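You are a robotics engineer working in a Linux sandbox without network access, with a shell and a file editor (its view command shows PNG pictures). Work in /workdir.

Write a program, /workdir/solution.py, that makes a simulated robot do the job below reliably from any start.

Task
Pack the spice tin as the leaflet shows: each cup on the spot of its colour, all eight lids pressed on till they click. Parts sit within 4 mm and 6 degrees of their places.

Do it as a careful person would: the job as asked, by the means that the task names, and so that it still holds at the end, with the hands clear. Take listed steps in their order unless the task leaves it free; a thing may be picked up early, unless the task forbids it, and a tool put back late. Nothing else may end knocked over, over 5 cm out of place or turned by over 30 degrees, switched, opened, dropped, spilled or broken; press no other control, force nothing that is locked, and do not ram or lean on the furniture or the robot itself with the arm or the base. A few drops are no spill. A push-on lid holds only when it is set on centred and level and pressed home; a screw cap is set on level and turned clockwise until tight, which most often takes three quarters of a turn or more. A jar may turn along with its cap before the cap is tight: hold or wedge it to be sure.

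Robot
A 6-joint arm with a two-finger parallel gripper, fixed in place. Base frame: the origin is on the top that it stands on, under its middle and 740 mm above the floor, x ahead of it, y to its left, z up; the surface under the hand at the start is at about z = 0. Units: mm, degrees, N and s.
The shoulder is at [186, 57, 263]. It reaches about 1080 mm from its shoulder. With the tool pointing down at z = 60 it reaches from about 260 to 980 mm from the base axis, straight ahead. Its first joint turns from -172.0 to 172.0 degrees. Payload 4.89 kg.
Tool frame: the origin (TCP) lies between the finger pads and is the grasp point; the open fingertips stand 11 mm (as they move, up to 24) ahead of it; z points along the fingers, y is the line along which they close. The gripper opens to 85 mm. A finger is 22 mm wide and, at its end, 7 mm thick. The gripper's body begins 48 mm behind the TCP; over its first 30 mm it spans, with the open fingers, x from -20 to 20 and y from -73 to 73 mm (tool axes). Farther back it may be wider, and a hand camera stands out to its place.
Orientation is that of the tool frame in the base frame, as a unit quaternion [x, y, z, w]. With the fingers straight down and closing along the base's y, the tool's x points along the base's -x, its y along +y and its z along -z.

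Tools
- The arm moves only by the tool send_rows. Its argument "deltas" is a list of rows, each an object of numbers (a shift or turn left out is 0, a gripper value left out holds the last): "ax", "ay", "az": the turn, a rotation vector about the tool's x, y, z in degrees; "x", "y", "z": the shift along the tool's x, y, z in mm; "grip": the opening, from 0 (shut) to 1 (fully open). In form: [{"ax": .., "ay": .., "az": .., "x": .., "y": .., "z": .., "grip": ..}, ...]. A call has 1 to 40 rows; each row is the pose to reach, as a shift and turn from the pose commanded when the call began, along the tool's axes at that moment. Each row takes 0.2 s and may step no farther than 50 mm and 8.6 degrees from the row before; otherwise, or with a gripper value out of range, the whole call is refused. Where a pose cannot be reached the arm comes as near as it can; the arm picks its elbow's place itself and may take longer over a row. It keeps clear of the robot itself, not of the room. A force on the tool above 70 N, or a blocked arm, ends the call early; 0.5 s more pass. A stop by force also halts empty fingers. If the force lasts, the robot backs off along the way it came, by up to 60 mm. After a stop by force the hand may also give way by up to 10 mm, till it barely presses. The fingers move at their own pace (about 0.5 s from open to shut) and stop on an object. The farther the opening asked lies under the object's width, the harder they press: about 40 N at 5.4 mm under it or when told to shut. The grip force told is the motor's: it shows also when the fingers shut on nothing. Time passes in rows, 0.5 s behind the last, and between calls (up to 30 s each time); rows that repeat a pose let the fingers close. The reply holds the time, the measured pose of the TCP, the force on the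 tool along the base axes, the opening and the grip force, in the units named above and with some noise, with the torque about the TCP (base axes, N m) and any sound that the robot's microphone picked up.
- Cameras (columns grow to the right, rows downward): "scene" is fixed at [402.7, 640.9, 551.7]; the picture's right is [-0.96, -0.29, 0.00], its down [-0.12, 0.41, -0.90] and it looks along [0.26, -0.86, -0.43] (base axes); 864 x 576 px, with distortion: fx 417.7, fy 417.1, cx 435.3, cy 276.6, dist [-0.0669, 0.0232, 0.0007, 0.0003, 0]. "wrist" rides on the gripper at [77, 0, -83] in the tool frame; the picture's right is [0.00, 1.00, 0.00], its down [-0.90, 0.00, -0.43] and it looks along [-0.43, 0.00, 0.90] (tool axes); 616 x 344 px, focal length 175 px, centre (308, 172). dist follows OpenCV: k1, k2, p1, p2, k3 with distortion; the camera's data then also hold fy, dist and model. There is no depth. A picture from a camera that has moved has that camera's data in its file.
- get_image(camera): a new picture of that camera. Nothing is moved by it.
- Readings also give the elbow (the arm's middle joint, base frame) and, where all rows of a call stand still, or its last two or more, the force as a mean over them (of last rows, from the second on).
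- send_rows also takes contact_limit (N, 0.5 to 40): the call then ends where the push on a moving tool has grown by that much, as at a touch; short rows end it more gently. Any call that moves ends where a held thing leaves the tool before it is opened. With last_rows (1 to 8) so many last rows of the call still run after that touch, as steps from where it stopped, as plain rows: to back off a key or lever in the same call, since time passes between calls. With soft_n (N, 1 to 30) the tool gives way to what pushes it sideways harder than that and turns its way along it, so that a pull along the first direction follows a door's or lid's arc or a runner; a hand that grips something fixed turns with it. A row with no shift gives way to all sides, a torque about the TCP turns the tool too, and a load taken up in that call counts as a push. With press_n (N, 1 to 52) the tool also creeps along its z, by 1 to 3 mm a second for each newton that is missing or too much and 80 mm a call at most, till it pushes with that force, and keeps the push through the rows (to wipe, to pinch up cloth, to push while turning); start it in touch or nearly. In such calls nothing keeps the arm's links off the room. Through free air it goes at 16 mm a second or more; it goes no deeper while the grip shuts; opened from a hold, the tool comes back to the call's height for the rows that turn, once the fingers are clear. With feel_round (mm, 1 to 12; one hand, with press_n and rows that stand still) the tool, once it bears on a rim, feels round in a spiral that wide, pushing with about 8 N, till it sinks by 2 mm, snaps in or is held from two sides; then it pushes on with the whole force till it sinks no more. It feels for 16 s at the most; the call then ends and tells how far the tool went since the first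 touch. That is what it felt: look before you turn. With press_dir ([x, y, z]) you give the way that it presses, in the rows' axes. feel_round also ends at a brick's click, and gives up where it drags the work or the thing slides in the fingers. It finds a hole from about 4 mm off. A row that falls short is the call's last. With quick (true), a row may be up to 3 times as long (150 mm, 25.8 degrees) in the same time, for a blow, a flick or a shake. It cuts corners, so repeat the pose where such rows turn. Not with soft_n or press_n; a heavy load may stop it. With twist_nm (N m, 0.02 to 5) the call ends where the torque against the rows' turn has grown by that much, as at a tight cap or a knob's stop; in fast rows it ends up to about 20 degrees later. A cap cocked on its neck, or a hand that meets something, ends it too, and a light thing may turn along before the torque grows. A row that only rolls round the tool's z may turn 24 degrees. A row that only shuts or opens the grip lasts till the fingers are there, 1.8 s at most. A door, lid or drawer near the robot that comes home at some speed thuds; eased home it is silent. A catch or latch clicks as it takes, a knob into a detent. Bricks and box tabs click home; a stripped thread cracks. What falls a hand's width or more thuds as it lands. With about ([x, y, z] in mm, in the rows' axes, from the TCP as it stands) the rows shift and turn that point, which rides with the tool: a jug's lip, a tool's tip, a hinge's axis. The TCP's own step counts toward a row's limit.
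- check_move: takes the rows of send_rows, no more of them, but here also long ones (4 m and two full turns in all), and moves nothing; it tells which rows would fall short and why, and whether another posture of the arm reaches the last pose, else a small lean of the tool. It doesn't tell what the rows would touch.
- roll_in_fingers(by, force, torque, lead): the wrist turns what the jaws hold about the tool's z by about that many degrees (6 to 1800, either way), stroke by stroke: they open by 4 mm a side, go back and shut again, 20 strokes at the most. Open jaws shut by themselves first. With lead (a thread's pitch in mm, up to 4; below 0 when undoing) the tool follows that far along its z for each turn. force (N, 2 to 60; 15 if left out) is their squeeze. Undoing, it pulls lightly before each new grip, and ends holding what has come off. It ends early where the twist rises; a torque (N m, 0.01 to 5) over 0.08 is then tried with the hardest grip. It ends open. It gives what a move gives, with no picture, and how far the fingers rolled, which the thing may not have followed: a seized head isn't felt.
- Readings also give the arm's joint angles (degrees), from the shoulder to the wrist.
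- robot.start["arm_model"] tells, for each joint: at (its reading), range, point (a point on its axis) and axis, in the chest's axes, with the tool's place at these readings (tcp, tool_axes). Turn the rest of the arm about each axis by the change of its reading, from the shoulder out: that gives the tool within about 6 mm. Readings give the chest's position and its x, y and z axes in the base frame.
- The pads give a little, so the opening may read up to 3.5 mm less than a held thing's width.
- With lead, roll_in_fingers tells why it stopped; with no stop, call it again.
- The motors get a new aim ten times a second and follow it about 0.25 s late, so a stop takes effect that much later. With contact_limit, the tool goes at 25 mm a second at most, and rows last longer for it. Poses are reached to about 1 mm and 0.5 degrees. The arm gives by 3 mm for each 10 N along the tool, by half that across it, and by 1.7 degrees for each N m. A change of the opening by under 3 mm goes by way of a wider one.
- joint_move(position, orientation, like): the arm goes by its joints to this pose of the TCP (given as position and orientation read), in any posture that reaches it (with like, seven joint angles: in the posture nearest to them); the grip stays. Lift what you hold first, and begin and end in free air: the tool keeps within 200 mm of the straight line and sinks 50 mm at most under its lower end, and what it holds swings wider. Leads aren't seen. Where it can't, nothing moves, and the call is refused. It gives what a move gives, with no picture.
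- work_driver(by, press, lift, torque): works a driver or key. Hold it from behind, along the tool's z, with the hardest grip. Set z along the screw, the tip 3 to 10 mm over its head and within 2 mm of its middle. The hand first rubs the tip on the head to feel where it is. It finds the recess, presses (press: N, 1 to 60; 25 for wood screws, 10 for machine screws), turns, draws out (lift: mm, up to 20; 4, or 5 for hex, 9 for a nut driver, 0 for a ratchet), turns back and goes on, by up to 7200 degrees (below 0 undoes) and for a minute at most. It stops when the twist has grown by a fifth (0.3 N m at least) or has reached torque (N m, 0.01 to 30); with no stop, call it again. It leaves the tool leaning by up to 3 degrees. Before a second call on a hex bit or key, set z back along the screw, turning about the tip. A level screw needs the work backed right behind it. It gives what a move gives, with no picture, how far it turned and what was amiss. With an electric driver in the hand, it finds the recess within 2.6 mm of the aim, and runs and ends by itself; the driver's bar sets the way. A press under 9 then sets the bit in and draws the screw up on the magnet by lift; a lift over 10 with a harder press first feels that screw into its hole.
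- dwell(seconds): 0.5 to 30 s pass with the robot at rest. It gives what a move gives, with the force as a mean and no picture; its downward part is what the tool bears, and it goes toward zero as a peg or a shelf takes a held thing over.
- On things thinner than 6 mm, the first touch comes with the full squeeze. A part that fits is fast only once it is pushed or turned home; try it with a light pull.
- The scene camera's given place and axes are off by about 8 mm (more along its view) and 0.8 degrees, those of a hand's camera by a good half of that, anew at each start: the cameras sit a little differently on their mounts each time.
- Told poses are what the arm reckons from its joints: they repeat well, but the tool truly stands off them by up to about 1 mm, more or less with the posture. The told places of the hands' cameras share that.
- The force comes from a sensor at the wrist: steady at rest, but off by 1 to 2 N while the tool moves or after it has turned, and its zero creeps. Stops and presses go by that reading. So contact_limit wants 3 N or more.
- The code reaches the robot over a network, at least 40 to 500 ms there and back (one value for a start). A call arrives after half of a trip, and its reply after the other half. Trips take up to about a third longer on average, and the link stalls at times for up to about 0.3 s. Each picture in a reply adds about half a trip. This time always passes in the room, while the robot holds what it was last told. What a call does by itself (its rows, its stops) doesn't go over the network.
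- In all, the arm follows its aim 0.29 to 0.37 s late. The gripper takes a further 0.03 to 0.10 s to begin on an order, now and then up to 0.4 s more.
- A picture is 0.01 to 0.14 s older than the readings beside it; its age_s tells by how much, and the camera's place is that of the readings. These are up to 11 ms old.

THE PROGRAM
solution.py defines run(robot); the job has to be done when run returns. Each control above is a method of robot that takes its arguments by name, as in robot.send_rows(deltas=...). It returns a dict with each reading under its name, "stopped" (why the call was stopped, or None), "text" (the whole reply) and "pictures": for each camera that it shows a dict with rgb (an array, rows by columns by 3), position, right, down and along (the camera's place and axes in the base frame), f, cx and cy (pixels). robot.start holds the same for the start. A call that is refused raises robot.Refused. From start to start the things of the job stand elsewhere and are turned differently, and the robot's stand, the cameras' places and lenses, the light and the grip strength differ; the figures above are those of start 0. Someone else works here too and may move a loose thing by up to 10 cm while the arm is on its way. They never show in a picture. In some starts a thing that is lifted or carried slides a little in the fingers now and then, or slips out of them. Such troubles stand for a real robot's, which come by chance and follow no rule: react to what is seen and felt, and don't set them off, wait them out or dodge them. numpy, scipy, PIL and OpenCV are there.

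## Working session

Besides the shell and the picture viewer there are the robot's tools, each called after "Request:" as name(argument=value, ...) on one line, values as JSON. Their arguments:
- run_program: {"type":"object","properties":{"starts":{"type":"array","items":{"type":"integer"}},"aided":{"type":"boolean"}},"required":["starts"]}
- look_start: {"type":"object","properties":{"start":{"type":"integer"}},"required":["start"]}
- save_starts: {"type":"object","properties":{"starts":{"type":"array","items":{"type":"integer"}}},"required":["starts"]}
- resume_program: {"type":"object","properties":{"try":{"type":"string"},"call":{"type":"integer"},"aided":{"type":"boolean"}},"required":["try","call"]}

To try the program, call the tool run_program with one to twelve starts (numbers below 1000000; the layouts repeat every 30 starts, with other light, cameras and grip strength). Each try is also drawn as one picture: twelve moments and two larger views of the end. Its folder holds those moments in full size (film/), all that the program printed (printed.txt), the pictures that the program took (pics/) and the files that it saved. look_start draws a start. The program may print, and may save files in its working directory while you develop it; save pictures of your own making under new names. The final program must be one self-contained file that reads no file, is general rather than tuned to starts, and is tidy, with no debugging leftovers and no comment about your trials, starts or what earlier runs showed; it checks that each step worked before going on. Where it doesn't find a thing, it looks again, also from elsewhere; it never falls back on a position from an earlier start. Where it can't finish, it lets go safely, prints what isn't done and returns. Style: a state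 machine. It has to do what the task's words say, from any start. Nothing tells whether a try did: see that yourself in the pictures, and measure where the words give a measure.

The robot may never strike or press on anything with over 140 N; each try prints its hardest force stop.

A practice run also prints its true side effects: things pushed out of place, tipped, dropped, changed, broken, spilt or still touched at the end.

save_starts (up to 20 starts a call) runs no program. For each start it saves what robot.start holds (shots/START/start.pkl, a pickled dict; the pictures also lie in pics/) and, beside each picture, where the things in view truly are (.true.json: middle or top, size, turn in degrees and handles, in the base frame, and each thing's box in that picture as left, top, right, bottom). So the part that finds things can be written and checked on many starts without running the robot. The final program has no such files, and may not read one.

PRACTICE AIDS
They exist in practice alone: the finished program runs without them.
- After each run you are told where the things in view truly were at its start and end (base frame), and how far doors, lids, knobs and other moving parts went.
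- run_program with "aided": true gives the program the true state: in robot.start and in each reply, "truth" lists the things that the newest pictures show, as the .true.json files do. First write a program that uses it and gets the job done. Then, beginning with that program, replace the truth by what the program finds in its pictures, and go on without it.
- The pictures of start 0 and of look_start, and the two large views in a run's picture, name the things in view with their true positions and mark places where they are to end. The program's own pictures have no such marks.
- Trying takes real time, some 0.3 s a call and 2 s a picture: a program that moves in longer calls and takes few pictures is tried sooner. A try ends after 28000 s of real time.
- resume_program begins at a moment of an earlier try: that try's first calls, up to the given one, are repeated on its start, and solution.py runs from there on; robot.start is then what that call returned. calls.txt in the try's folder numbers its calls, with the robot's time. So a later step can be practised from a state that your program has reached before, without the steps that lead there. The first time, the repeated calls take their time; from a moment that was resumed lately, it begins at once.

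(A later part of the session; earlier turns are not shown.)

```bash
cd /workdir; ls; ls dev; wc -l dev/p*.py dev/tail.py solution.py; cat dev/build.sh; cat dev/p1_shapes.py dev/p2_vision.py
```

```text
dev
m.png
pics
runs
shots
solution.py
start0
summ.py
all.py
base.py
build.sh
cal1.pkl
cal10.pkl
cal2.pkl
cal4.pkl
cal5.pkl
cal6.pkl
cal7.pkl
cal8.pkl
corr0.npy
det.pkl
geo.py
keep_solution.py
lg.py
load.py
mont.py
odd.py
old
p1_shapes.py
p2_vision.py
p3_find.py
p4_arm.py
p5_scene.py
p6_job.py
slides.py
t1.py
t10.py
t11.py
t12.py
t2.py
t3.py
t4.py
t5.py
t6.py
t7.py
t8.py
t9.py
tail.py
vis0.py
   141 dev/p1_shapes.py
   190 dev/p2_vision.py
   260 dev/p3_find.py
   178 dev/p4_arm.py
   172 dev/p5_scene.py
   476 dev/p6_job.py
    60 dev/tail.py
  1477 solution.py
  2954 total
#!/bin/bash
cd /workdir; cat dev/p[0-9]_*.py > solution.py
if [ "$1" != final ]; then cat dev/tail.py >> solution.py; fi
python3 -c "import ast;ast.parse(open('solution.py').read())"
"""Pack the spice tin as its leaflet shows.

The hand's camera finds the parts by their round edges. The job runs as a state machine: each part
is located, grasped, carried, lined up, seated, let go and then checked in a new picture.
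Units are mm, degrees and N; places are in the robot's base frame.
"""
import itertools
import math
from dataclasses import dataclass, field, replace

import cv2
import numpy as np
from scipy.ndimage import gaussian_filter1d, maximum_filter
from scipy.optimize import least_squares, linear_sum_assignment
from scipy.spatial import ConvexHull
from scipy.spatial.transform import Rotation

UP = np.array([0.0, 0.0, 1.0])
LEAFLET_ORDER = ("white", "green", "red", "yellow", "orange", "blue", "black")


# ---------------------------------------------------------------------------------------------
# Shapes
# ---------------------------------------------------------------------------------------------

@dataclass(frozen=True)
class Ring:
    """A round edge of a part, placed from the part's reference point."""
    radius: float
    height: float
    look: str  # "line": thin and bright; "step": any change of colour; "pale": paler inside
    offset: tuple = (0.0, 0.0)
    count: int = 64


@dataclass(frozen=True)
class Kind:
    """A kind of loose part. Its reference point is the middle of its top."""
    name: str
    rings: tuple
    height: float
    radius: float
    columns: tuple  # (radius, depth under the top) of the upright cylinders that enclose it
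    width: float  # where it is gripped
    depths: tuple  # how far under its top the fingertips may go, the surest grip first
    release_gap: float  # how much the fingers open to let it go
    seat: float  # height of its top over the tin's floor, when it is home


CUP = Kind("cup", (Ring(28.1, 0.0, "line"),),
           height=36.4, radius=29.2, columns=((29.2, 0.0),), width=58.0, depths=(24.0, 21.0, 17.0, 15.0),
           release_gap=5.5, seat=35.8)
LID = Kind("small lid", (Ring(7.85, 0.0, "step", count=32), Ring(29.4, -14.0, "pale")),
           height=20.0, radius=29.5, columns=((8.0, 0.0), (29.5, 14.0)), width=15.5, depths=(12.0,),
           release_gap=12.0, seat=51.0)
COVER = Kind("large lid",
             (Ring(14.7, 0.0, "step", count=32), Ring(77.55, -20.8, "step"), Ring(98.75, -20.8, "step")),
             height=35.5, radius=102.0, columns=((15.0, 0.0), (102.0, 20.5)), width=30.0, depths=(18.0,),
             release_gap=14.0, seat=81.0)

# The tin's reference point is the middle of its floor. Spot 0 is the middle one.
TIN_RIM = Ring(95.9, 55.5, "line", count=120)
TIN_RADIUS, TIN_INNER_RADIUS, TIN_FLOOR = 98.0, 94.5, 4.7
SPOT_PITCH, SPOT_RADIUS, WELL_DEPTH = 62.3, 21.75, 6.0
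SPOTS = tuple(Ring(SPOT_RADIUS, 0.0, "step", offset, 40) for offset in [(0.0, 0.0)] + [
    (SPOT_PITCH * math.cos(k * math.pi / 3), SPOT_PITCH * math.sin(k * math.pi / 3)) for k in range(6)])
CUP_FOOT_RADIUS, SPICE_DEPTH = 24.5, 8.0

FULL_OPENING = 85.0


def turn_z(degrees):
    return Rotation.from_euler("z", degrees, degrees=True).as_matrix()


def turn_by(vector):
    return Rotation.from_rotvec(vector, degrees=True).as_matrix()


def angle_between(axes, others):
    return math.degrees(Rotation.from_matrix(axes.T @ others).magnitude())


def circle(centre, radius, count=24):
    angles = np.arange(count) * (2 * math.pi / count)
    return np.asarray(centre) + radius * np.c_[np.cos(angles), np.sin(angles), np.zeros(count)]


def flat_distance(a, b):
    return math.hypot(a[0] - b[0], a[1] - b[1])


@dataclass(frozen=True)
class Pose:
    point: np.ndarray
    axes: np.ndarray = field(default_factory=lambda: np.eye(3))

    def outward(self, local):
        return self.point + np.asarray(local) @ self.axes.T

    def inward(self, points):
        return (np.asarray(points) - self.point) @ self.axes

    def compose(self, inner):
        """The pose that `inner`, given in this pose's frame, has outside it."""
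        return Pose(self.outward(inner.point), self.axes @ inner.axes)

    def relative(self, other):
        """The pose that `other` has in this pose's frame."""
        return Pose(self.inward(other.point), self.axes.T @ other.axes)

    def nudged(self, change):
        """Shifted by change[:3] and turned about its point by change[3:]."""
        return Pose(self.point + change[:3], turn_by(change[3:]) @ self.axes)

    def raised(self, rise):
        return Pose(self.point + rise * UP, self.axes)

    def backed(self, distance):
        """Moved along its own z."""
        return Pose(self.outward(distance * UP), self.axes)

    @property
    def tilt(self):
        return math.degrees(math.acos(np.clip(self.axes[2, 2], -1.0, 1.0)))


def fingertip(opening):
    """How far the fingertips stand ahead of the TCP; the fingers swing on links 57.5 mm long."""
    return math.sqrt(57.5 ** 2 - (opening / 2 - 5.5) ** 2) - 33.0


def finger_boxes(opening):
    """Boxes (x range, y range, z range; tool frame) that enclose the fingers and the palm."""
    half, tip = opening / 2, fingertip(opening)
    side = [((-11, 11), (half, half + 8), (tip - 38, tip)),
            ((-8, 8), (half, half + 14), (tip - 38, tip - 18)),
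            ((-13, 13), (half, half + 22), (tip - 52, tip - 39)),
            ((-15, 15), (half + 2, half + 34), (tip - 85, tip - 49))]
    other = [(x, (-y[1], -y[0]), z) for x, y, z in side]
    return side + other + [((-20, 20), (-38, 38), (-90, -56)), ((-38, 38), (-38, 38), (-130, -72))]


# ---------------------------------------------------------------------------------------------
# Pictures and round edges
# ---------------------------------------------------------------------------------------------

class Picture:
    """A picture of the hand's camera, with a mask of the pixels that show the room."""

    def __init__(self, data, mount, tool, opening):
        self.rgb = np.asarray(data["rgb"], np.float32)[..., :3]
        self.f = float(data["f"])
        self.middle = np.array([data["cx"], data["cy"]], float) - 0.5
        self.told = Pose(np.array(data["position"], float), np.c_[data["right"], data["down"], data["along"]])
        self.tool = tool
        self.remount(mount)
        self.whole = np.zeros(self.rgb.shape[:2], np.uint8)
        self.whole[2:-2, 2:-2] = 1
        self.clear = self.whole
        for box in finger_boxes(opening):
            self.hide(tool.outward(list(itertools.product(*box))))

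    def remount(self, mount):
        """Correct the told camera pose by a shift and a turn along the camera's own axes."""
        self.camera = Pose(self.told.outward(mount[:3]), self.told.axes @ turn_by(mount[3:]))

    def project(self, points):
        seen = self.camera.inward(points)
        return self.middle + self.f * seen[..., :2] / np.maximum(seen[..., 2:], 1.0)

    def outline(self, points):
        """The mask of the convex hull of these points."""
        mask = np.zeros_like(self.clear)
        corners = np.clip(self.project(points), -4000, 4000).round().astype(np.int32)
        cv2.fillConvexPoly(mask, cv2.convexHull(corners), 1)
        return mask

    def hide(self, points):
        self.clear = self.clear & (1 - cv2.dilate(self.outline(points), np.ones((3, 3), np.uint8)))

    def masked(self, hidden=(), within=None):
        """A copy in which solids (each a set of points) are hidden, and all outside `within`."""
        twin = object.__new__(Picture)
        twin.__dict__.update(self.__dict__)
        for solid in hidden:
            twin.hide(solid)
        if within is not None:
            twin.clear = twin.clear & cv2.erode(self.outline(within), np.ones((5, 5), np.uint8))
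        return twin

    def unmasked(self):
        """A copy for things between the fingers, which the fingers don't hide."""
        twin = self.masked()
        twin.clear = self.whole
        return twin

    def sample(self, pixels):
        """Colours at an array (rows, columns, 2) of pixels."""
        return cv2.remap(self.rgb, pixels.astype(np.float32), None, cv2.INTER_CUBIC,
                         borderMode=cv2.BORDER_REPLICATE)

    def shows(self, pixels):
        rows, columns = self.clear.shape
        index = np.clip(np.rint(pixels), 0, (columns - 1, rows - 1)).astype(int)
        return self.clear[index[..., 1], index[..., 0]] > 0

    def colour(self, points):
        """The median colour at those points that are in view, or None if they are few."""
        pixels = self.project(points)
        pixels = pixels[self.shows(pixels)]
        return np.median(self.sample(pixels[None])[0], axis=0) if len(pixels) >= 0.3 * len(points) else None

    def grain(self, point):
        """The size of a pixel at this point."""
        return max(self.camera.inward(point)[2], 1.0) / self.f


def ring_points(rings):
    """Points on the rings and their outward directions (part frame), and the ring of each."""
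    outward = np.vstack([circle((0, 0, 0), 1.0, ring.count) for ring in rings])
    owner = np.repeat(np.arange(len(rings)), [ring.count for ring in rings])
    centres = np.array([(*ring.offset, ring.height) for ring in rings])[owner]
    return centres + outward * np.array([ring.radius for ring in rings])[owner, None], outward, owner


def edge_strength(profiles, look, pitch):
    """How much each place along colour profiles (running outward) looks like the edge."""
    if look == "line":
        pale = (profiles.min(axis=2) + profiles.mean(axis=2)) / 2
        return -gaussian_filter1d(pale, 1.0 / pitch, axis=1, order=2, mode="nearest") / pitch ** 2
    slope = gaussian_filter1d(profiles, 0.7 / pitch, axis=1, order=1, mode="nearest") / pitch
    if look == "pale":
        return -2.0 * slope[..., 2]
    return np.linalg.norm(slope, axis=2)


@dataclass
class Edges:
    """Edge pixels found beside a part's rings, with the ring points that they belong to."""
    local: np.ndarray
    pixels: np.ndarray
    normals: np.ndarray
    owner: np.ndarray
    in_view: np.ndarray  # for each ring, how many of its points could be looked at

    def misses(self, picture, pose):
        return np.sum((picture.project(pose.outward(self.local)) - self.pixels) * self.normals, axis=1)


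def find_edges(picture, rings, pose, reach):
    """Look across each ring, up to `reach` pixels either way, for its edge."""
    pitch, weakest = 0.25, 5.0
    local, outward, owner = ring_points(rings)
    pixels = picture.project(pose.outward(local))
    along = picture.project(pose.outward(local + 0.1 * np.cross(UP, outward))) - pixels
    normals = np.c_[along[:, 1], -along[:, 0]] / (np.linalg.norm(along, axis=1)[:, None] + 1e-9)
    normals *= np.sign(np.sum(normals * (picture.project(pose.outward(local + outward)) - pixels), axis=1))[:, None]
    steps = np.arange(-reach - 3, reach + 3.01, pitch)
    lines = pixels[:, None] + normals[:, None] * steps[:, None]
    in_view = picture.shows(lines[:, np.abs(steps) <= 2]).all(axis=1)
    profiles = picture.sample(lines)
    strength = np.zeros(lines.shape[:2])
    for k, ring in enumerate(rings):
        strength[owner == k] = edge_strength(profiles[owner == k], ring.look, pitch)
    peaks = (strength >= np.roll(strength, 1, 1)) & (strength > np.roll(strength, -1, 1)) & (strength > weakest)
    peaks &= (np.abs(steps) <= reach) & picture.shows(lines)
    best = np.argmax(peaks * np.sqrt(np.abs(strength)) * np.exp(-0.5 * (steps / reach) ** 2), axis=1)
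    rows = np.flatnonzero(in_view & peaks.any(axis=1))
    before, at, after = (strength[rows, best[rows] + k] for k in (-1, 0, 1))
    shift = steps[best[rows]] + pitch * 0.5 * (before - after) / np.minimum(before - 2 * at + after, -1e-6)
    return Edges(local[rows], pixels[rows] + normals[rows] * shift[:, None], normals[rows], owner[rows],
                 np.bincount(owner[in_view], minlength=len(rings)))


@dataclass
class Fit:
    pose: Pose
    support: np.ndarray  # for each ring, the share of its points in view that lie on an edge
    in_view: np.ndarray  # for each ring, the share of its points that are in view


def fit_rings(picture, rings, guess, slack, reaches=(4.0, 2.5, 1.5)):
    """The pose near `guess` that puts the rings on their edges.

    `slack` tells how far the pose may be from the guess: three shifts and three turns.
    """
    slack = np.maximum(np.asarray(slack, float), 1e-4)
    change = np.zeros(6)
    for reach in reaches:
        edges = find_edges(picture, rings, guess.nudged(change), reach)
        if len(edges.local) < 8:
            break
        for softness in (reach / 2, reach / 4, 0.35):
            misses = edges.misses(picture, guess.nudged(change))
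            slopes = np.column_stack([edges.misses(picture, guess.nudged(change + 0.01 * unit)) - misses
                                      for unit in np.eye(6)]) / 0.01
            weighted = slopes.T / (1 + (misses / softness) ** 2)
            change -= np.linalg.solve(weighted @ slopes + np.diag(slack ** -2), weighted @ misses + change / slack ** 2)
    pose = guess.nudged(change)
    edges = find_edges(picture, rings, pose, 3.0)
    hits = np.bincount(edges.owner[np.abs(edges.misses(picture, pose)) < 0.9], minlength=len(rings))
    return Fit(pose, hits / np.maximum(edges.in_view, 6), edges.in_view / [ring.count for ring in rings])


def search_rings(picture, rings, centre, span, least=0.25, most=12):
    """Places within `span` of `centre`, at its height, where level rings are outlined; best first."""
    cell = float(np.clip(0.8 * (picture.camera.point[2] - centre[2]) / picture.f, 0.8, 1.6))
    inner = int(span / cell)
    total = 0.0
    for ring in rings:
        band = max(1.2 * cell, 0.025 * ring.radius) + (0.8 if ring.look == "line" else 0.0)
        pad = int((ring.radius + band) / cell) + 2
        line = np.arange(-inner - pad, inner + pad + 1) * cell
        x, y = np.meshgrid(line, line)
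        pixels = picture.project(np.dstack([x, y, np.full_like(x, ring.height)]) + centre)
        plan = cv2.GaussianBlur(picture.sample(pixels), (0, 0), 0.8)
        seen = picture.shows(pixels).astype(np.float32)
        gx, gy = (cv2.Sobel(plan, cv2.CV_32F, *order, scale=1 / 8) for order in ((1, 0), (0, 1)))
        cosine, sine = (gx * gx - gy * gy).sum(axis=2), 2 * (gx * gy).sum(axis=2)
        gain = seen / ((gx * gx + gy * gy).sum(axis=2) + (12.0 if ring.look == "pale" else 60.0))
        x, y = np.meshgrid(*[np.arange(-pad, pad + 1) * cell] * 2)
        hoop = (np.abs(np.hypot(x, y) - ring.radius) <= band).astype(np.float32)
        hoop /= hoop.sum()
        angle = 2 * np.arctan2(y, x).astype(np.float32)
        score = (cv2.filter2D(cosine * gain, -1, hoop * np.cos(angle))
                 + cv2.filter2D(sine * gain, -1, hoop * np.sin(angle)))
        total = total + (score / np.maximum(cv2.filter2D(seen, -1, hoop), 0.6))[pad:-pad, pad:-pad] / len(rings)
    rows, columns = np.nonzero((total == maximum_filter(total, int(16 / cell))) & (total > least))
    order = np.argsort(-total[rows, columns])[:most]
    return [centre + cell * np.array([columns[k] - inner, rows[k] - inner, 0.0]) for k in order]
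```

```bash
cd /workdir; cat dev/p3_find.py
```

```text
# ---------------------------------------------------------------------------------------------
# Colours
# ---------------------------------------------------------------------------------------------

# Shades (log red/green, log green/blue, log brightness) against the tin's white spot, in the
# leaflet's order: of the spots, of the cups' walls and of the spices in them.
SPOT_SHADES = np.array([(0.0, 0.0, 0.0), (-0.42, 0.17, -0.7), (0.63, -0.1, -0.8), (0.15, 0.78, -0.6),
                        (0.54, 0.38, -0.75), (-0.4, -0.5, -0.85), (-0.12, -0.14, -1.1)])
WALL_SHADES = np.array([(0.0, 0.0, -0.6), (-0.2, 0.32, -1.15), (0.76, 0.11, -1.25), (0.14, 0.63, -1.05),
                        (0.46, 0.41, -1.15), (-0.18, -0.33, -1.15), (0.06, 0.07, -1.5)])
SPICE_SHADES = np.array([(0.0, 0.0, 0.0), (-0.19, 0.4, -0.65), (0.76, -0.05, -0.85), (0.3, 0.86, -0.5),
                         (0.2, 0.27, -0.65), (0.09, 0.15, -0.65), (-0.04, -0.14, -1.15)])


def shade(colour):
    red, green, blue = np.log(np.maximum(colour, 0.0) + 8.0)
    return np.array([red - green, green - blue, (red + green + blue) / 3])


def shade_costs(colour, white, shades):
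    """How far a colour is from each of the shades. Brightness counts for little."""
    return np.linalg.norm((shade(colour) - white - shades) * (1.0, 1.0, 0.3), axis=1)


def disc(centre, radius):
    return np.vstack([circle(centre, radius * share, 12) for share in (0.3, 0.65, 1.0)])


def cup_colour_costs(picture, rim, white):
    """How far a cup is from each colour, by its spice and by the wall that faces the camera."""
    spice = picture.colour(disc(rim - 2 * UP, 14.0))
    if spice is None:
        return None
    costs = shade_costs(spice, white, SPICE_SHADES)
    toward = picture.camera.point - rim
    angle, depth = np.meshgrid(math.atan2(toward[1], toward[0]) + np.linspace(-0.7, 0.7, 9), np.linspace(8, 24, 5))
    radius = 28.0 - 0.1 * depth
    wall = picture.masked([circle(rim, CUP.radius + 1)]).colour(
        rim + np.dstack([radius * np.cos(angle), radius * np.sin(angle), -depth]).reshape(-1, 3))
    if wall is not None:
        by_wall = shade_costs(wall, white, WALL_SHADES)
        costs = costs + 0.25 * (by_wall - by_wall.min())
    return costs


def name_spots(pictures, tin):
    """The white spot's shade, and the number of the spot of each colour."""
    seen = [[floor_view(picture, tin).colour(disc(spot_place(tin, spot), 16.0)) for picture in pictures]
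            for spot in range(len(SPOTS))]
    colours = [np.median([colour for colour in row if colour is not None], axis=0) for row in seen]
    white = shade(max(colours, key=np.min))
    spots, names = linear_sum_assignment([shade_costs(colour, white, SPOT_SHADES) for colour in colours])
    return white, {LEAFLET_ORDER[name]: int(spot) for spot, name in zip(spots, names)}


# ---------------------------------------------------------------------------------------------
# Finding the tin and the parts
# ---------------------------------------------------------------------------------------------

def solid(kind, pose):
    """Points whose hull holds the part."""
    if kind is CUP:
        return pose.outward(np.vstack([circle((0, 0, 0), CUP.radius), circle((0, 0, -CUP.height), CUP_FOOT_RADIUS)]))
    radius, depth = kind.columns[0][0], kind.columns[1][1]
    return pose.outward(np.vstack([circle((0, 0, 0), radius), circle((0, 0, -depth), radius)]))


def tin_solid(tin):
    return np.vstack([circle(tin.point + height * UP, TIN_RADIUS, 48) for height in (-TIN_FLOOR, TIN_RIM.height)])


def spot_place(tin, spot, height=0.0):
    return tin.outward((*SPOTS[spot].offset, height))


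def floor_view(picture, tin, solids=()):
    """The picture, masked so that only the tin's free floor shows."""
    return picture.masked(solids, within=circle(tin.point + TIN_RIM.height * UP, TIN_INNER_RADIUS, 48))


def find_rims(picture, near, span, lift=0.1):
    """Places for the middle of the tin's floor, from its rim; `lift` is how unsure its height is."""
    fits = [fit_rings(picture, (TIN_RIM,), Pose(place), (9, 9, lift, 0, 0, 0), (6.0, 3.0, 1.5))
            for place in search_rings(picture, (TIN_RIM,), near, span, least=0.12, most=4)]
    return [fit.pose.point for fit in sorted(fits, key=lambda fit: -fit.support[0])
            if fit.support[0] > 0.7 and fit.in_view[0] > 0.4]


def wheel_turn(picture, middle, with_cups):
    """The turn of the six outer places, but for sixths of a circle; None if too few are seen."""
    places = search_rings(floor_view(picture, Pose(middle)), SPOTS[:1], middle, SPOT_PITCH + 6, most=7)
    if with_cups:
        places += search_rings(picture, CUP.rings, middle + CUP.seat * UP, SPOT_PITCH + 6, least=0.3, most=7)
    angles = np.array([math.atan2(place[1] - middle[1], place[0] - middle[0]) for place in places
                       if abs(flat_distance(place, middle) - SPOT_PITCH) < 5.0])
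    wheel = np.exp(6j * angles).sum()
    return math.degrees(np.angle(wheel)) / 6 if abs(wheel) > 2.2 else None


def find_empty_tin(picture, near, span):
    """The pose of a rim with its spots inside, or None."""
    for rise in (0, 6, -6, 12, -12, 18, -18, 26, -26):
        for middle in find_rims(picture, near + rise * UP, span, lift=10.0):
            turn = wheel_turn(picture, middle, with_cups=False)
            if turn is None:
                continue
            fit = fit_rings(floor_view(picture, Pose(middle)), SPOTS, Pose(middle, turn_z(turn)), (3, 3, 3, 0, 0, 5))
            if np.sum((fit.support > 0.6) & (fit.in_view > 0.4)) >= 4:
                return fit.pose
    return None


def calibrate(pictures, tins):
    """Fit the camera's mount and the tin's pose to pictures of the empty tin from several sides.

    `tins` holds the tin's pose as each picture alone gives it. Returns the mount, the tin's pose
    and the largest median miss of a picture in pixels.
    """
    start = Pose(np.mean([tin.point for tin in tins], axis=0), tins[0].axes)
    slack = np.array([20, 20, 30, 2, 2, 2, 100, 100, 100, 100])

    def tin_of(values):
        return start.nudged(np.r_[values[6:9], 0, 0, values[9]])

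    def misses(values, found):
        tin = tin_of(values)
        for picture in pictures:
            picture.remount(values[:6])
        return [np.concatenate([edges.misses(picture, tin) for edges in pair])
                for picture, pair in zip(pictures, found)]

    tins = [Pose(tin.point, start.axes) for tin in tins]
    values, worst = np.zeros(10), math.inf
    for reach, loss, softness in ((3.0, "soft_l1", 2.0), (2.0, "cauchy", 0.5), (1.5, "cauchy", 0.4)):
        found = [(find_edges(floor_view(picture, tin), SPOTS, tin, reach), find_edges(picture, (TIN_RIM,), tin, reach))
                 for picture, tin in zip(pictures, tins)]
        values = least_squares(lambda trial: np.concatenate(misses(trial, found) + [trial / slack]), values,
                               loss=loss, f_scale=softness).x
        worst = max(np.median(np.abs(miss)) if len(miss) else math.inf for miss in misses(values, found))
        tins = [tin_of(values)] * len(pictures)
    return values[:6], tins[0], worst


def knob_is_dark(picture, kind, pose):
    radius, depth = kind.columns[0][0], kind.columns[1][1]
    top = picture.colour(pose.outward(disc((0, 0, 0), 0.6 * radius)))
    around = picture.colour(pose.outward(circle((0, 0, -depth), radius + 14)))
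    return top is not None and around is not None and top.max() < 0.75 * around.max()


def is_part(picture, kind, fit):
    """Whether a fit shows a part of this kind for sure."""
    if kind is CUP:
        return fit.support[0] > 0.77 and fit.in_view[0] > 0.68
    return fit.support.min() > 0.55 and fit.in_view.min() > 0.45 and knob_is_dark(picture, kind, fit.pose)


def fit_standing(picture, kind, pose):
    """Fit a part whose height and tilt are known. Only the large lid shows its height well."""
    return fit_rings(picture, kind.rings, pose, (3, 3, 1.0 if kind is COVER else 0.1, 0, 0, 0), (3.0, 1.5))


def find_standing(picture, kind, near, span):
    """The poses of the parts of a kind that stand level, with their tops at the height of `near`."""
    places = search_rings(picture, kind.rings, near, span, least=0.14, most=4 if kind is COVER else 14)
    fits = [fit_standing(picture, kind, Pose(place)) for place in places]
    return [fit.pose for fit in fits if is_part(picture, kind, fit)]


def outline_scores(picture, rings, poses_points, poses_axes):
    """For each of many poses (points and axes), how well the rings lie on edges."""
    local, outward, owner = ring_points([replace(ring, count=max(ring.count * 3 // 4, 32)) for ring in rings])
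    centre = poses_points[:, None] + np.einsum("nij,kj->nki", poses_axes, local)
    pixels = picture.project(centre)
    along = picture.project(centre + np.einsum("nij,kj->nki", poses_axes, 0.1 * np.cross(UP, outward))) - pixels
    normals = np.dstack([-along[..., 1], along[..., 0]]) / (np.linalg.norm(along, axis=2)[..., None] + 1e-9)
    normals *= np.sign(np.sum(normals * (pixels - pixels.mean(axis=1, keepdims=True)), axis=2))[..., None]
    inside, on, outside = (picture.sample(pixels + k * normals) for k in (-1.3, 0.0, 1.3))
    evidence = np.zeros(pixels.shape[:2])
    for k, ring in enumerate(rings):
        at = (slice(None), owner == k)
        if ring.look == "line":
            evidence[at] = np.tanh((2 * on[at].min(2) - inside[at].min(2) - outside[at].min(2)) / 50)
        elif ring.look == "pale":
            evidence[at] = np.tanh((inside[at][..., 2] - outside[at][..., 2]) / 12)
        else:
            evidence[at] = np.tanh(np.linalg.norm(inside[at] - outside[at], axis=2) / 40)
    seen = picture.shows(pixels)
    return (evidence * seen).sum(axis=1) / np.maximum(seen.sum(axis=1), 0.35 * len(local))


def slid_holds(hold, slides):
    """Points and axes of a hold after each slide: a shift and a turn about the part's top (tool axes)."""
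    return hold.point + slides[:, :3], turn_by(slides[:, 3:]) @ hold.axes


def slide_grid(*ranges):
    return np.array(list(itertools.product(*ranges)), float)


def slide_sizes(slides):
    """Of two slides that explain a picture equally well, the smaller one is believed."""
    return np.linalg.norm(slides / (1, 1, 1, 2, 2, 2), axis=1)


def fit_slid(picture, kind, hold):
    """Fit a part that may have slid or swung far from `hold` (tool frame)."""
    reach = kind.depths[0] + 4.0
    swings = np.r_[-75:-15:4, -15:15:2, 15:76:4] if kind is CUP else np.r_[-16:17:2]
    slides = slide_grid(np.arange(-12, 14.1), [0], np.arange(-5, reach), [0], swings, [0])
    points, axes = slid_holds(hold, slides)
    points, axes = picture.tool.outward(points), picture.tool.axes @ axes
    scores = np.concatenate([outline_scores(picture, kind.rings, points[batch], axes[batch])
                             for batch in np.array_split(np.arange(len(slides)), 20)])
    best = np.argmax(scores - 0.03 * np.log1p(slide_sizes(slides)))
    return fit_rings(picture, kind.rings, Pose(points[best], axes[best]), (1, 1, 1, 1, 1, 1), (2.0, 1.5))


def find_held_lid(picture, kind, hold):
    """How a lid lies in the fingers (tool frame), having perhaps slid from `hold`; None if it doesn't show."""
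    fit = fit_rings(picture, kind.rings, picture.tool.compose(hold), (0.4, 0.4, 0.4, 0.5, 0.5, 0.5), (1.5, 1.5))
    if fit.support.min() < 0.7:
        slid = fit_slid(picture, kind, hold)
        fit = slid if slid.support.mean() > fit.support.mean() + 0.12 else fit
    return picture.tool.relative(fit.pose) if fit.support.mean() > 0.5 else None


def find_held_cup(picture, gripped, hold):
    """How a cup lies in the fingers, from the grain of its spice; None if it is far from `hold`.

    `gripped` is a picture in which the cup lay as `hold` says.
    """
    x, y = (values.ravel() for values in np.meshgrid(*[np.arange(-21.0, 21.1, 1.4)] * 2))
    spice = np.c_[x, y, np.full_like(x, -SPICE_DEPTH)][np.hypot(x, y) <= 21.0]

    def grains(source, slides):
        grey = np.log(source.rgb.mean(axis=2) + 10.0)
        fine = cv2.GaussianBlur(grey, (0, 0), 0.7) - cv2.GaussianBlur(grey, (0, 0), 2.2)
        points, axes = slid_holds(hold, slides)
        pixels = source.project(source.tool.outward(points[:, None] + spice @ axes.transpose(0, 2, 1)))
        values = cv2.remap(fine, pixels.astype(np.float32), None, cv2.INTER_CUBIC)
        values = np.tanh(values / (np.abs(values).mean(axis=1, keepdims=True) + 1e-6))
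        values -= values.mean(axis=1, keepdims=True)
        return values / (np.linalg.norm(values, axis=1, keepdims=True) + 1e-6)

    pattern = grains(gripped, np.zeros((1, 6)))[0]

    def best_of(slides):
        scores = np.concatenate([grains(picture, batch) @ pattern for batch in np.array_split(slides, 12)])
        best = np.argmax(scores - 0.018 * slide_sizes(slides))
        return slides[best], scores[best]

    slide, likeness = best_of(slide_grid(np.arange(-8, 8.1, 0.8), (-0.8, 0, 0.8), np.arange(-5.6, 14.5, 0.8),
                                         [0], np.arange(-15, 15.1, 3.0), [0]))
    around = slide_grid(*[(-1, 0, 1)] * 3, [0], (-2, 0, 2), (-2, 0, 2))
    for step in (0.6, 0.6, 0.6, 0.3, 0.3, 0.3, 0.15, 0.15):
        slide, likeness = best_of(slide + step * around)
    return hold.nudged(slide) if likeness > 0.4 else None
```

```bash
cd /workdir; cat dev/p4_arm.py dev/p5_scene.py
```

```text
# ---------------------------------------------------------------------------------------------
# The arm
# ---------------------------------------------------------------------------------------------

FINGERS_DOWN = np.diag([-1.0, 1.0, -1.0])
WIDEST_HEADING = 150


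def tool_axes(heading, lean=0.0):
    """Fingers down and the camera behind them, seen along `heading`; `lean` swings the fingers ahead."""
    return turn_z(heading) @ turn_by((0.0, -lean, 0.0)) @ FINGERS_DOWN


def heading_of(axes):
    return math.degrees(math.atan2(-axes[0, 1], axes[1, 1]))


def between(start, goal, share):
    """A pose on the way from start to goal; the heading never passes behind the wrist's limits."""
    first, last = heading_of(start.axes), heading_of(goal.axes)
    slant = turn_z(-first) @ start.axes
    swing = Rotation.from_matrix(turn_z(-last) @ goal.axes @ slant.T).as_rotvec(degrees=True)
    return Pose(start.point + share * (goal.point - start.point),
                turn_z(first + share * (last - first)) @ turn_by(share * swing) @ slant)


class Reach:
    """Tells from the arm's model whether a pose of the tool leaves the elbow a little bent."""

    def __init__(self, start):
        model = start["arm_model"]
        chest = Pose(np.array(start["chest position"], float), np.array(start["chest axes"], float).T)
        base, shoulder, _, elbow, wrist, knuckle, flange = np.array(model["point"], float)
        hinge = np.array(model["axis"][1], float)

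        def link(a, b):
            return np.linalg.norm(np.cross(b - a, hinge))

        self.base = chest.outward(base)
        self.aside = float((knuckle - base) @ hinge)
        self.longest = link(shoulder, elbow) + link(elbow, wrist) - 8.0
        self.wrist = abs(float((flange - knuckle) @ np.array(model["axis"][5])))
        self.hand = float((np.array(model["tcp"]) - knuckle) @ np.array(model["tool_axes"][2]))

    def allows(self, pose):
        root = pose.point - self.hand * pose.axes[:, 2] - self.base
        radius = math.hypot(root[0], root[1])
        if radius < 1.5 * abs(self.aside):
            return False
        bearing = math.atan2(root[1], root[0]) - math.asin(self.aside / radius)
        hinge = np.array([-math.sin(bearing), math.cos(bearing), 0.0])
        ahead = np.cross(pose.axes[:, 2], hinge)
        wrist = root - self.aside * hinge - self.wrist * ahead / np.linalg.norm(ahead)
        return np.linalg.norm(wrist) <= self.longest


class Arm:
    """Sends the tool along straight lines and keeps track of the pose that it was told to take."""

    def __init__(self, robot):
        self.robot = robot
        self.reply = robot.start
        self.aim = self.pose
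        self.mount = np.zeros(6)
        self.clicks = 0

    @property
    def pose(self):
        return Pose(np.array(self.reply["position"], float), Rotation.from_quat(self.reply["orientation"]).as_matrix())

    @property
    def opening(self):
        return float(np.clip(self.reply["gripper_width"], 0.0, FULL_OPENING))

    def listen(self, reply):
        heard = " ".join(line for line in reply["text"].splitlines() if line.startswith("heard"))
        self.clicks += "snap" in heard or "click" in heard
        return reply

    def look(self):
        reply = self.listen(self.robot.get_image(camera="wrist"))
        return Picture(reply["pictures"]["wrist"], self.mount, self.pose, self.opening)

    def grip(self, opening):
        rows = [{"grip": opening / FULL_OPENING}] * 3
        self.reply = self.listen(self.robot.send_rows(deltas=rows))

    def row(self, pose, opening):
        change = self.aim.relative(pose)
        values = np.r_[change.point, Rotation.from_matrix(change.axes).as_rotvec(degrees=True)]
        row = dict(zip(("x", "y", "z", "ax", "ay", "az"), values.tolist()))
        return row if opening is None else {**row, "grip": opening / FULL_OPENING}

    def move(self, goal, step=40.0, opening=None, touch=None):
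        """Go to `goal` in rows of `step` mm, or till the push grows by `touch` N. True if it got there."""
        start = self.aim
        marks = [between(start, goal, share).axes for share in np.linspace(0.0, 1.0, 7)]
        turn = sum(map(angle_between, marks, marks[1:]))
        count = max(1, math.ceil(np.linalg.norm(goal.point - start.point) / step), math.ceil(turn / 7.5))
        path = [between(start, goal, (k + 1) / count) for k in range(count)] + [goal]
        limits = {} if touch is None else {"contact_limit": touch}
        per_call = 22 if turn > 150 else 40
        for first in range(0, len(path), per_call):
            leg = path[first:first + per_call]
            self.reply = self.listen(self.robot.send_rows(deltas=[self.row(pose, opening) for pose in leg], **limits))
            if (self.reply["stopped"] or np.linalg.norm(leg[-1].point - self.pose.point) > 3.0
                    or angle_between(leg[-1].axes, self.pose.axes) > 2.0):
                self.aim = self.pose
                return False
            self.aim = leg[-1]
        if touch is None:
            # What is left between the aim and the reading at rest is in part a drift of the aim.
            self.aim = between(self.aim, self.pose, 0.4)
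        return True

    def rise_to(self, height, step=25.0):
        """Go straight up, if the tool is under this height."""
        return self.aim.point[2] > height - 1.0 or self.move(self.aim.raised(height - self.aim.point[2]), step)


# ---------------------------------------------------------------------------------------------
# Room for the hand
# ---------------------------------------------------------------------------------------------

CAMERA_BOX = ((55, 100), (-22, 22), (-105, -62))


def hand_points(opening):
    """Points along the edges of the hand's boxes, in the tool frame."""
    points = []
    for k, box in enumerate(finger_boxes(opening) + [CAMERA_BOX]):
        pitch = 3.0 if k % 4 == 0 and k < 8 else 9.0
        for axis in range(3):
            sides = list(box)
            sides[axis] = np.linspace(*box[axis], math.ceil((box[axis][1] - box[axis][0]) / pitch) + 1)
            points.extend(itertools.product(*sides))
    return np.unique(np.array(points, float), axis=0)


class Room:
    """What stands in the hand's way: upright cylinders, the tin's wall and the ground round the work."""

    def __init__(self, columns, tin, ground, board):
        self.columns = np.array(columns, float).reshape(-1, 4)  # x, y, radius, top
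        self.tin, self.ground, self.board = tin, ground, board

    def clearance(self, points):
        """The least gap between these points and the room, as they come down from above."""
        flat, height = points[:, :2], points[:, 2]
        wall = np.abs(np.linalg.norm(flat - self.tin.point[:2], axis=1) - (TIN_RADIUS + TIN_INNER_RADIUS) / 2)
        gaps = [np.maximum(wall - (TIN_RADIUS - TIN_INNER_RADIUS) / 2, height - self.tin.point[2] - TIN_RIM.height)]
        # The leaflet and other things may stand beyond the ground that the parts cover.
        beyond = (flat @ self.ground[:, :2].T + self.ground[:, 2]).max(axis=1)
        gaps.append(45.0 + 0.4 * (height - self.board) - beyond)
        beside = np.linalg.norm(flat[:, None] - self.columns[:, :2], axis=2) - self.columns[:, 2]
        gaps.append(np.maximum(beside, height[:, None] - self.columns[:, 3]).ravel())
        return float(np.concatenate(gaps).min())


def crampedness(gap):
    """The cost of a gap beside the hand: none for a wide one, steep for a narrow one."""
    return 0.3 * max(0.0, 8.0 - gap) + 1.5 * max(0.0, 3.0 - gap) + 5.0 * max(0.0, 1.0 - gap)


def make_hold(kind, lean, offset, depth):
    """The pose of a level part in the frame of a tool that grips it, leaning, `offset` ahead of its middle."""
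    axes = tool_axes(0.0, lean)
    corner = 0.0 if kind is CUP else 11.0 * math.sin(math.radians(lean))
    along = (depth - corner) / math.cos(math.radians(lean)) - fingertip(kind.width)
    return Pose(np.array([offset, 0.0, 0.0]) + along * axes[:, 2], axes).relative(Pose(np.zeros(3)))


def tool_pose(hold, part, heading):
    """The pose of the tool that puts the held part's top and axis where the pose `part` has them."""
    axes = part.axes @ turn_z(heading - heading_of(hold.axes.T)) @ hold.axes.T
    return Pose(part.point - axes @ hold.point, axes)


# ---------------------------------------------------------------------------------------------
# What is known of the table
# ---------------------------------------------------------------------------------------------

@dataclass(eq=False)
class Thing:
    """A loose part, as it was last seen."""
    kind: Kind
    pose: Pose
    grain: float = math.inf  # the size of a pixel in the picture that gave the pose
    colour_costs: np.ndarray = None
    astray: bool = False  # it doesn't stand level on the board


class Scene:
    """The tin, what is packed in it and the loose parts round it."""

    def __init__(self, tin, pictures):
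        self.tin = tin
        self.board = tin.point[2] - TIN_FLOOR
        self.white, self.spot_of = name_spots(pictures, tin)
        self.ground = circle(tin.point, TIN_RADIUS)  # points that are known to lie over the board
        self.loose = []
        self.cups = {}  # spot: the place of the cup's middle on the tin's floor
        self.lids = set()  # the spots whose lids have clicked
        self.covered = False

    def seat(self, kind, spot):
        """Where the top of a part is to end."""
        middle = self.cups[spot] if kind is LID else SPOTS[spot].offset
        return Pose(self.tin.outward((*middle, kind.seat)))

    def cup_solids(self, tin):
        return [solid(CUP, Pose(tin.outward((*middle, CUP.seat)))) for middle in self.cups.values()]

    def highest(self):
        tin = self.tin.point[2] + (COVER.seat if self.covered else TIN_RIM.height)
        return max([tin] + [thing.pose.point[2] + thing.kind.radius * math.sin(math.radians(thing.pose.tilt))
                            for thing in self.loose])

    def room(self, without=None):
        parts = [(thing.kind, thing.pose.point) for thing in self.loose if thing is not without]
        parts += [(CUP, self.tin.outward((*middle, CUP.seat))) for middle in self.cups.values()]
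        parts += [(LID, self.seat(LID, spot).point) for spot in self.lids]
        columns = [(*point[:2], radius, point[2] - depth) for kind, point in parts for radius, depth in kind.columns]
        covered = np.vstack([self.ground, circle(self.tin.point, TIN_RADIUS)]
                            + [circle(thing.pose.point, thing.kind.radius) for thing in self.loose])
        return Room(columns, self.tin, ConvexHull(covered[:, :2]).equations, self.board)

    def free_places(self, kind):
        """Poses on the board with room for a part: roomy ones near the tin first."""
        low, high = self.ground[:, :2].min(axis=0), self.ground[:, :2].max(axis=0)
        places = np.array(list(itertools.product(*(np.arange(a, b, 10.0) for a, b in zip(low, high)))))
        edges = ConvexHull(self.ground[:, :2]).equations
        places = places[(places @ edges[:, :2].T + edges[:, 2]).max(axis=1) < 8.0 - kind.radius]
        others = [(self.tin.point, TIN_RADIUS)] + [(thing.pose.point, thing.kind.radius) for thing in self.loose]
        gaps = np.array([np.linalg.norm(places - point[:2], axis=1) - radius - kind.radius for point, radius in others])
        order = np.argsort(0.02 * gaps[0] - np.minimum(gaps.min(axis=0), 30.0))
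        return [Pose(np.r_[places[k], self.board + kind.height]) for k in order if gaps[:, k].min() > 10.0]

    def cup_of(self, colour):
        """The loose cup of this colour, or None."""
        cups = [thing for thing in self.loose if thing.kind is CUP]
        wanted = [k for k, name in enumerate(LEAFLET_ORDER) if self.spot_of[name] not in self.cups]
        costs = np.array([thing.colour_costs[wanted] for thing in cups]).reshape(len(cups), len(wanted))
        return next((cups[row] for row, column in zip(*linear_sum_assignment(costs))
                     if LEAFLET_ORDER[wanted[column]] == colour
                     and costs[row, column] < cups[row].colour_costs.min() + 0.1), None)

    # -- Loose parts

    def take_stock(self, picture):
        """Bring the list of the parts that stand on the board up to date with what a picture shows."""
        span = min(1.1 * (picture.camera.point[2] - self.board), 330.0)
        view = picture.masked([tin_solid(self.tin)])
        for kind in (CUP, COVER, LID):
            centre = np.r_[picture.tool.point[:2], self.board + kind.height]
            seen = [self.note(view, kind, pose) for pose in find_standing(view, kind, centre, span)]
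            for thing in [thing for thing in self.loose if thing.kind is kind and thing not in seen]:
                if not thing.astray and self.in_plain_view(view, thing):
                    fit = fit_standing(view, kind, thing.pose)
                    if fit.support.min() > 0.6 and flat_distance(fit.pose.point, thing.pose.point) < 5.0:
                        self.note(view, kind, fit.pose)
                    else:
                        self.loose.remove(thing)

    def note(self, view, kind, pose):
        """Enter a standing part in the list, and return its entry; None if the sighting is of no use."""
        grain = view.grain(pose.point)
        costs = cup_colour_costs(view, pose.point, self.white) if kind is CUP else None
        if grain > 2.4 or flat_distance(pose.point, self.tin.point) < TIN_RADIUS:
            return None
        if kind is CUP and (costs is None or costs.min() > 0.3):
            return None
        thing = next((other for other in self.loose
                      if other.kind is kind and flat_distance(other.pose.point, pose.point) < 15.0), None)
        if thing is None:
            if kind is LID and any(other.kind is CUP and flat_distance(other.pose.point, pose.point) < 50.0
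                                   for other in self.loose):
                return None
            thing = Thing(kind, pose)
            self.loose.append(thing)
        if grain < 1.3 * thing.grain or flat_distance(thing.pose.point, pose.point) > 3.0 * grain:
            thing.pose, thing.grain, thing.colour_costs, thing.astray = pose, grain, costs, False
        return thing

    def in_plain_view(self, view, thing):
        if view.grain(thing.pose.point) > 1.6:
            return False
        taller = [solid(CUP, other.pose) for other in self.loose if other.kind is CUP and thing.kind is not CUP]
        return view.masked(taller).shows(view.project(thing.pose.outward(ring_points(thing.kind.rings)[0]))).mean() > 0.9

    # -- The tin and what is in it

    def follow_tin(self, view, by_knobs=False):
        """Update the tin's pose by its rim, or by the small lids' knobs. False if it is not where it was."""
        if by_knobs:
            knobs = [Ring(LID.rings[0].radius, LID.seat, "step", middle, 24) for middle in self.cups.values()]
            fit = fit_rings(view, knobs, self.tin, (2, 2, 0.3, 0, 0, 1), (3.0, 1.5))
            if np.sum((fit.support > 0.55) & (fit.in_view > 0.6)) < 3:
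                return False
        else:
            fit = fit_rings(view, (TIN_RIM,), self.tin, (3, 3, 0.3, 0, 0, 0))
            if fit.support[0] < 0.65 or fit.in_view[0] < 0.18:
                return False
            free = [ring for spot, ring in enumerate(SPOTS) if spot not in self.cups]
            cups = [replace(CUP.rings[0], height=CUP.seat, offset=middle, count=32) for middle in self.cups.values()]
            if len(free) > 2:
                view = floor_view(view, fit.pose, self.cup_solids(fit.pose))
            fit = fit_rings(view, free if len(free) > 2 else cups, fit.pose, (0.1, 0.1, 0.1, 0, 0, 0.5), (3.0, 1.5))
        self.tin = Pose(np.r_[fit.pose.point[:2], self.board + TIN_FLOOR], fit.pose.axes)
        return True

    def refind_tin(self, view):
        """Find the tin after it was moved. False if it doesn't show."""
        for middle in find_rims(view, self.tin.point, 150.0):
            turn = wheel_turn(view, middle, with_cups=bool(self.cups))
            if turn is not None:
                poses = [Pose(middle, turn_z(turn + 60 * k)) for k in range(6)]
                self.tin = min(poses, key=lambda pose: self.colour_misfit(view, pose))
                return self.follow_tin(view)
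        return False

    def colour_misfit(self, view, tin):
        """How badly the colours of the spots and the spices agree with this pose of the tin."""
        floor = floor_view(view, tin, self.cup_solids(tin))
        misfits = []
        for k, colour in enumerate(LEAFLET_ORDER):
            spot = self.spot_of[colour]
            if spot in self.cups:
                seen, shades = view.colour(circle(spot_place(tin, spot, CUP.seat - 2), 16.0)), SPICE_SHADES
            else:
                seen, shades = floor.colour(disc(spot_place(tin, spot), 15.0)), SPOT_SHADES
            if seen is not None:
                misfits.append(shade_costs(seen, self.white, shades)[k])
        return np.mean(misfits) if misfits else math.inf

    def is_seated(self, view, kind, spot):
        """Whether the part on a spot shows level and at its seat."""
        seat = self.seat(kind, spot)
        fit = fit_rings(view, kind.rings, seat, (3, 3, 2, 3, 3, 0))
        return (fit.support.min() > 0.55 and flat_distance(fit.pose.point, seat.point) < 4.5
                and abs(fit.pose.point[2] - seat.point[2]) < 3.5 and fit.pose.tilt < (2.0 if kind is COVER else 6.0))

    def measure_cup(self, view, spot):
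        """Update where a seated cup stands in its well."""
        seat = self.seat(CUP, spot)
        fit = fit_standing(view, CUP, seat)
        if fit.support[0] > 0.7 and flat_distance(fit.pose.point, seat.point) < 2.5:
            self.cups[spot] = tuple(self.tin.inward(fit.pose.point)[:2])
```

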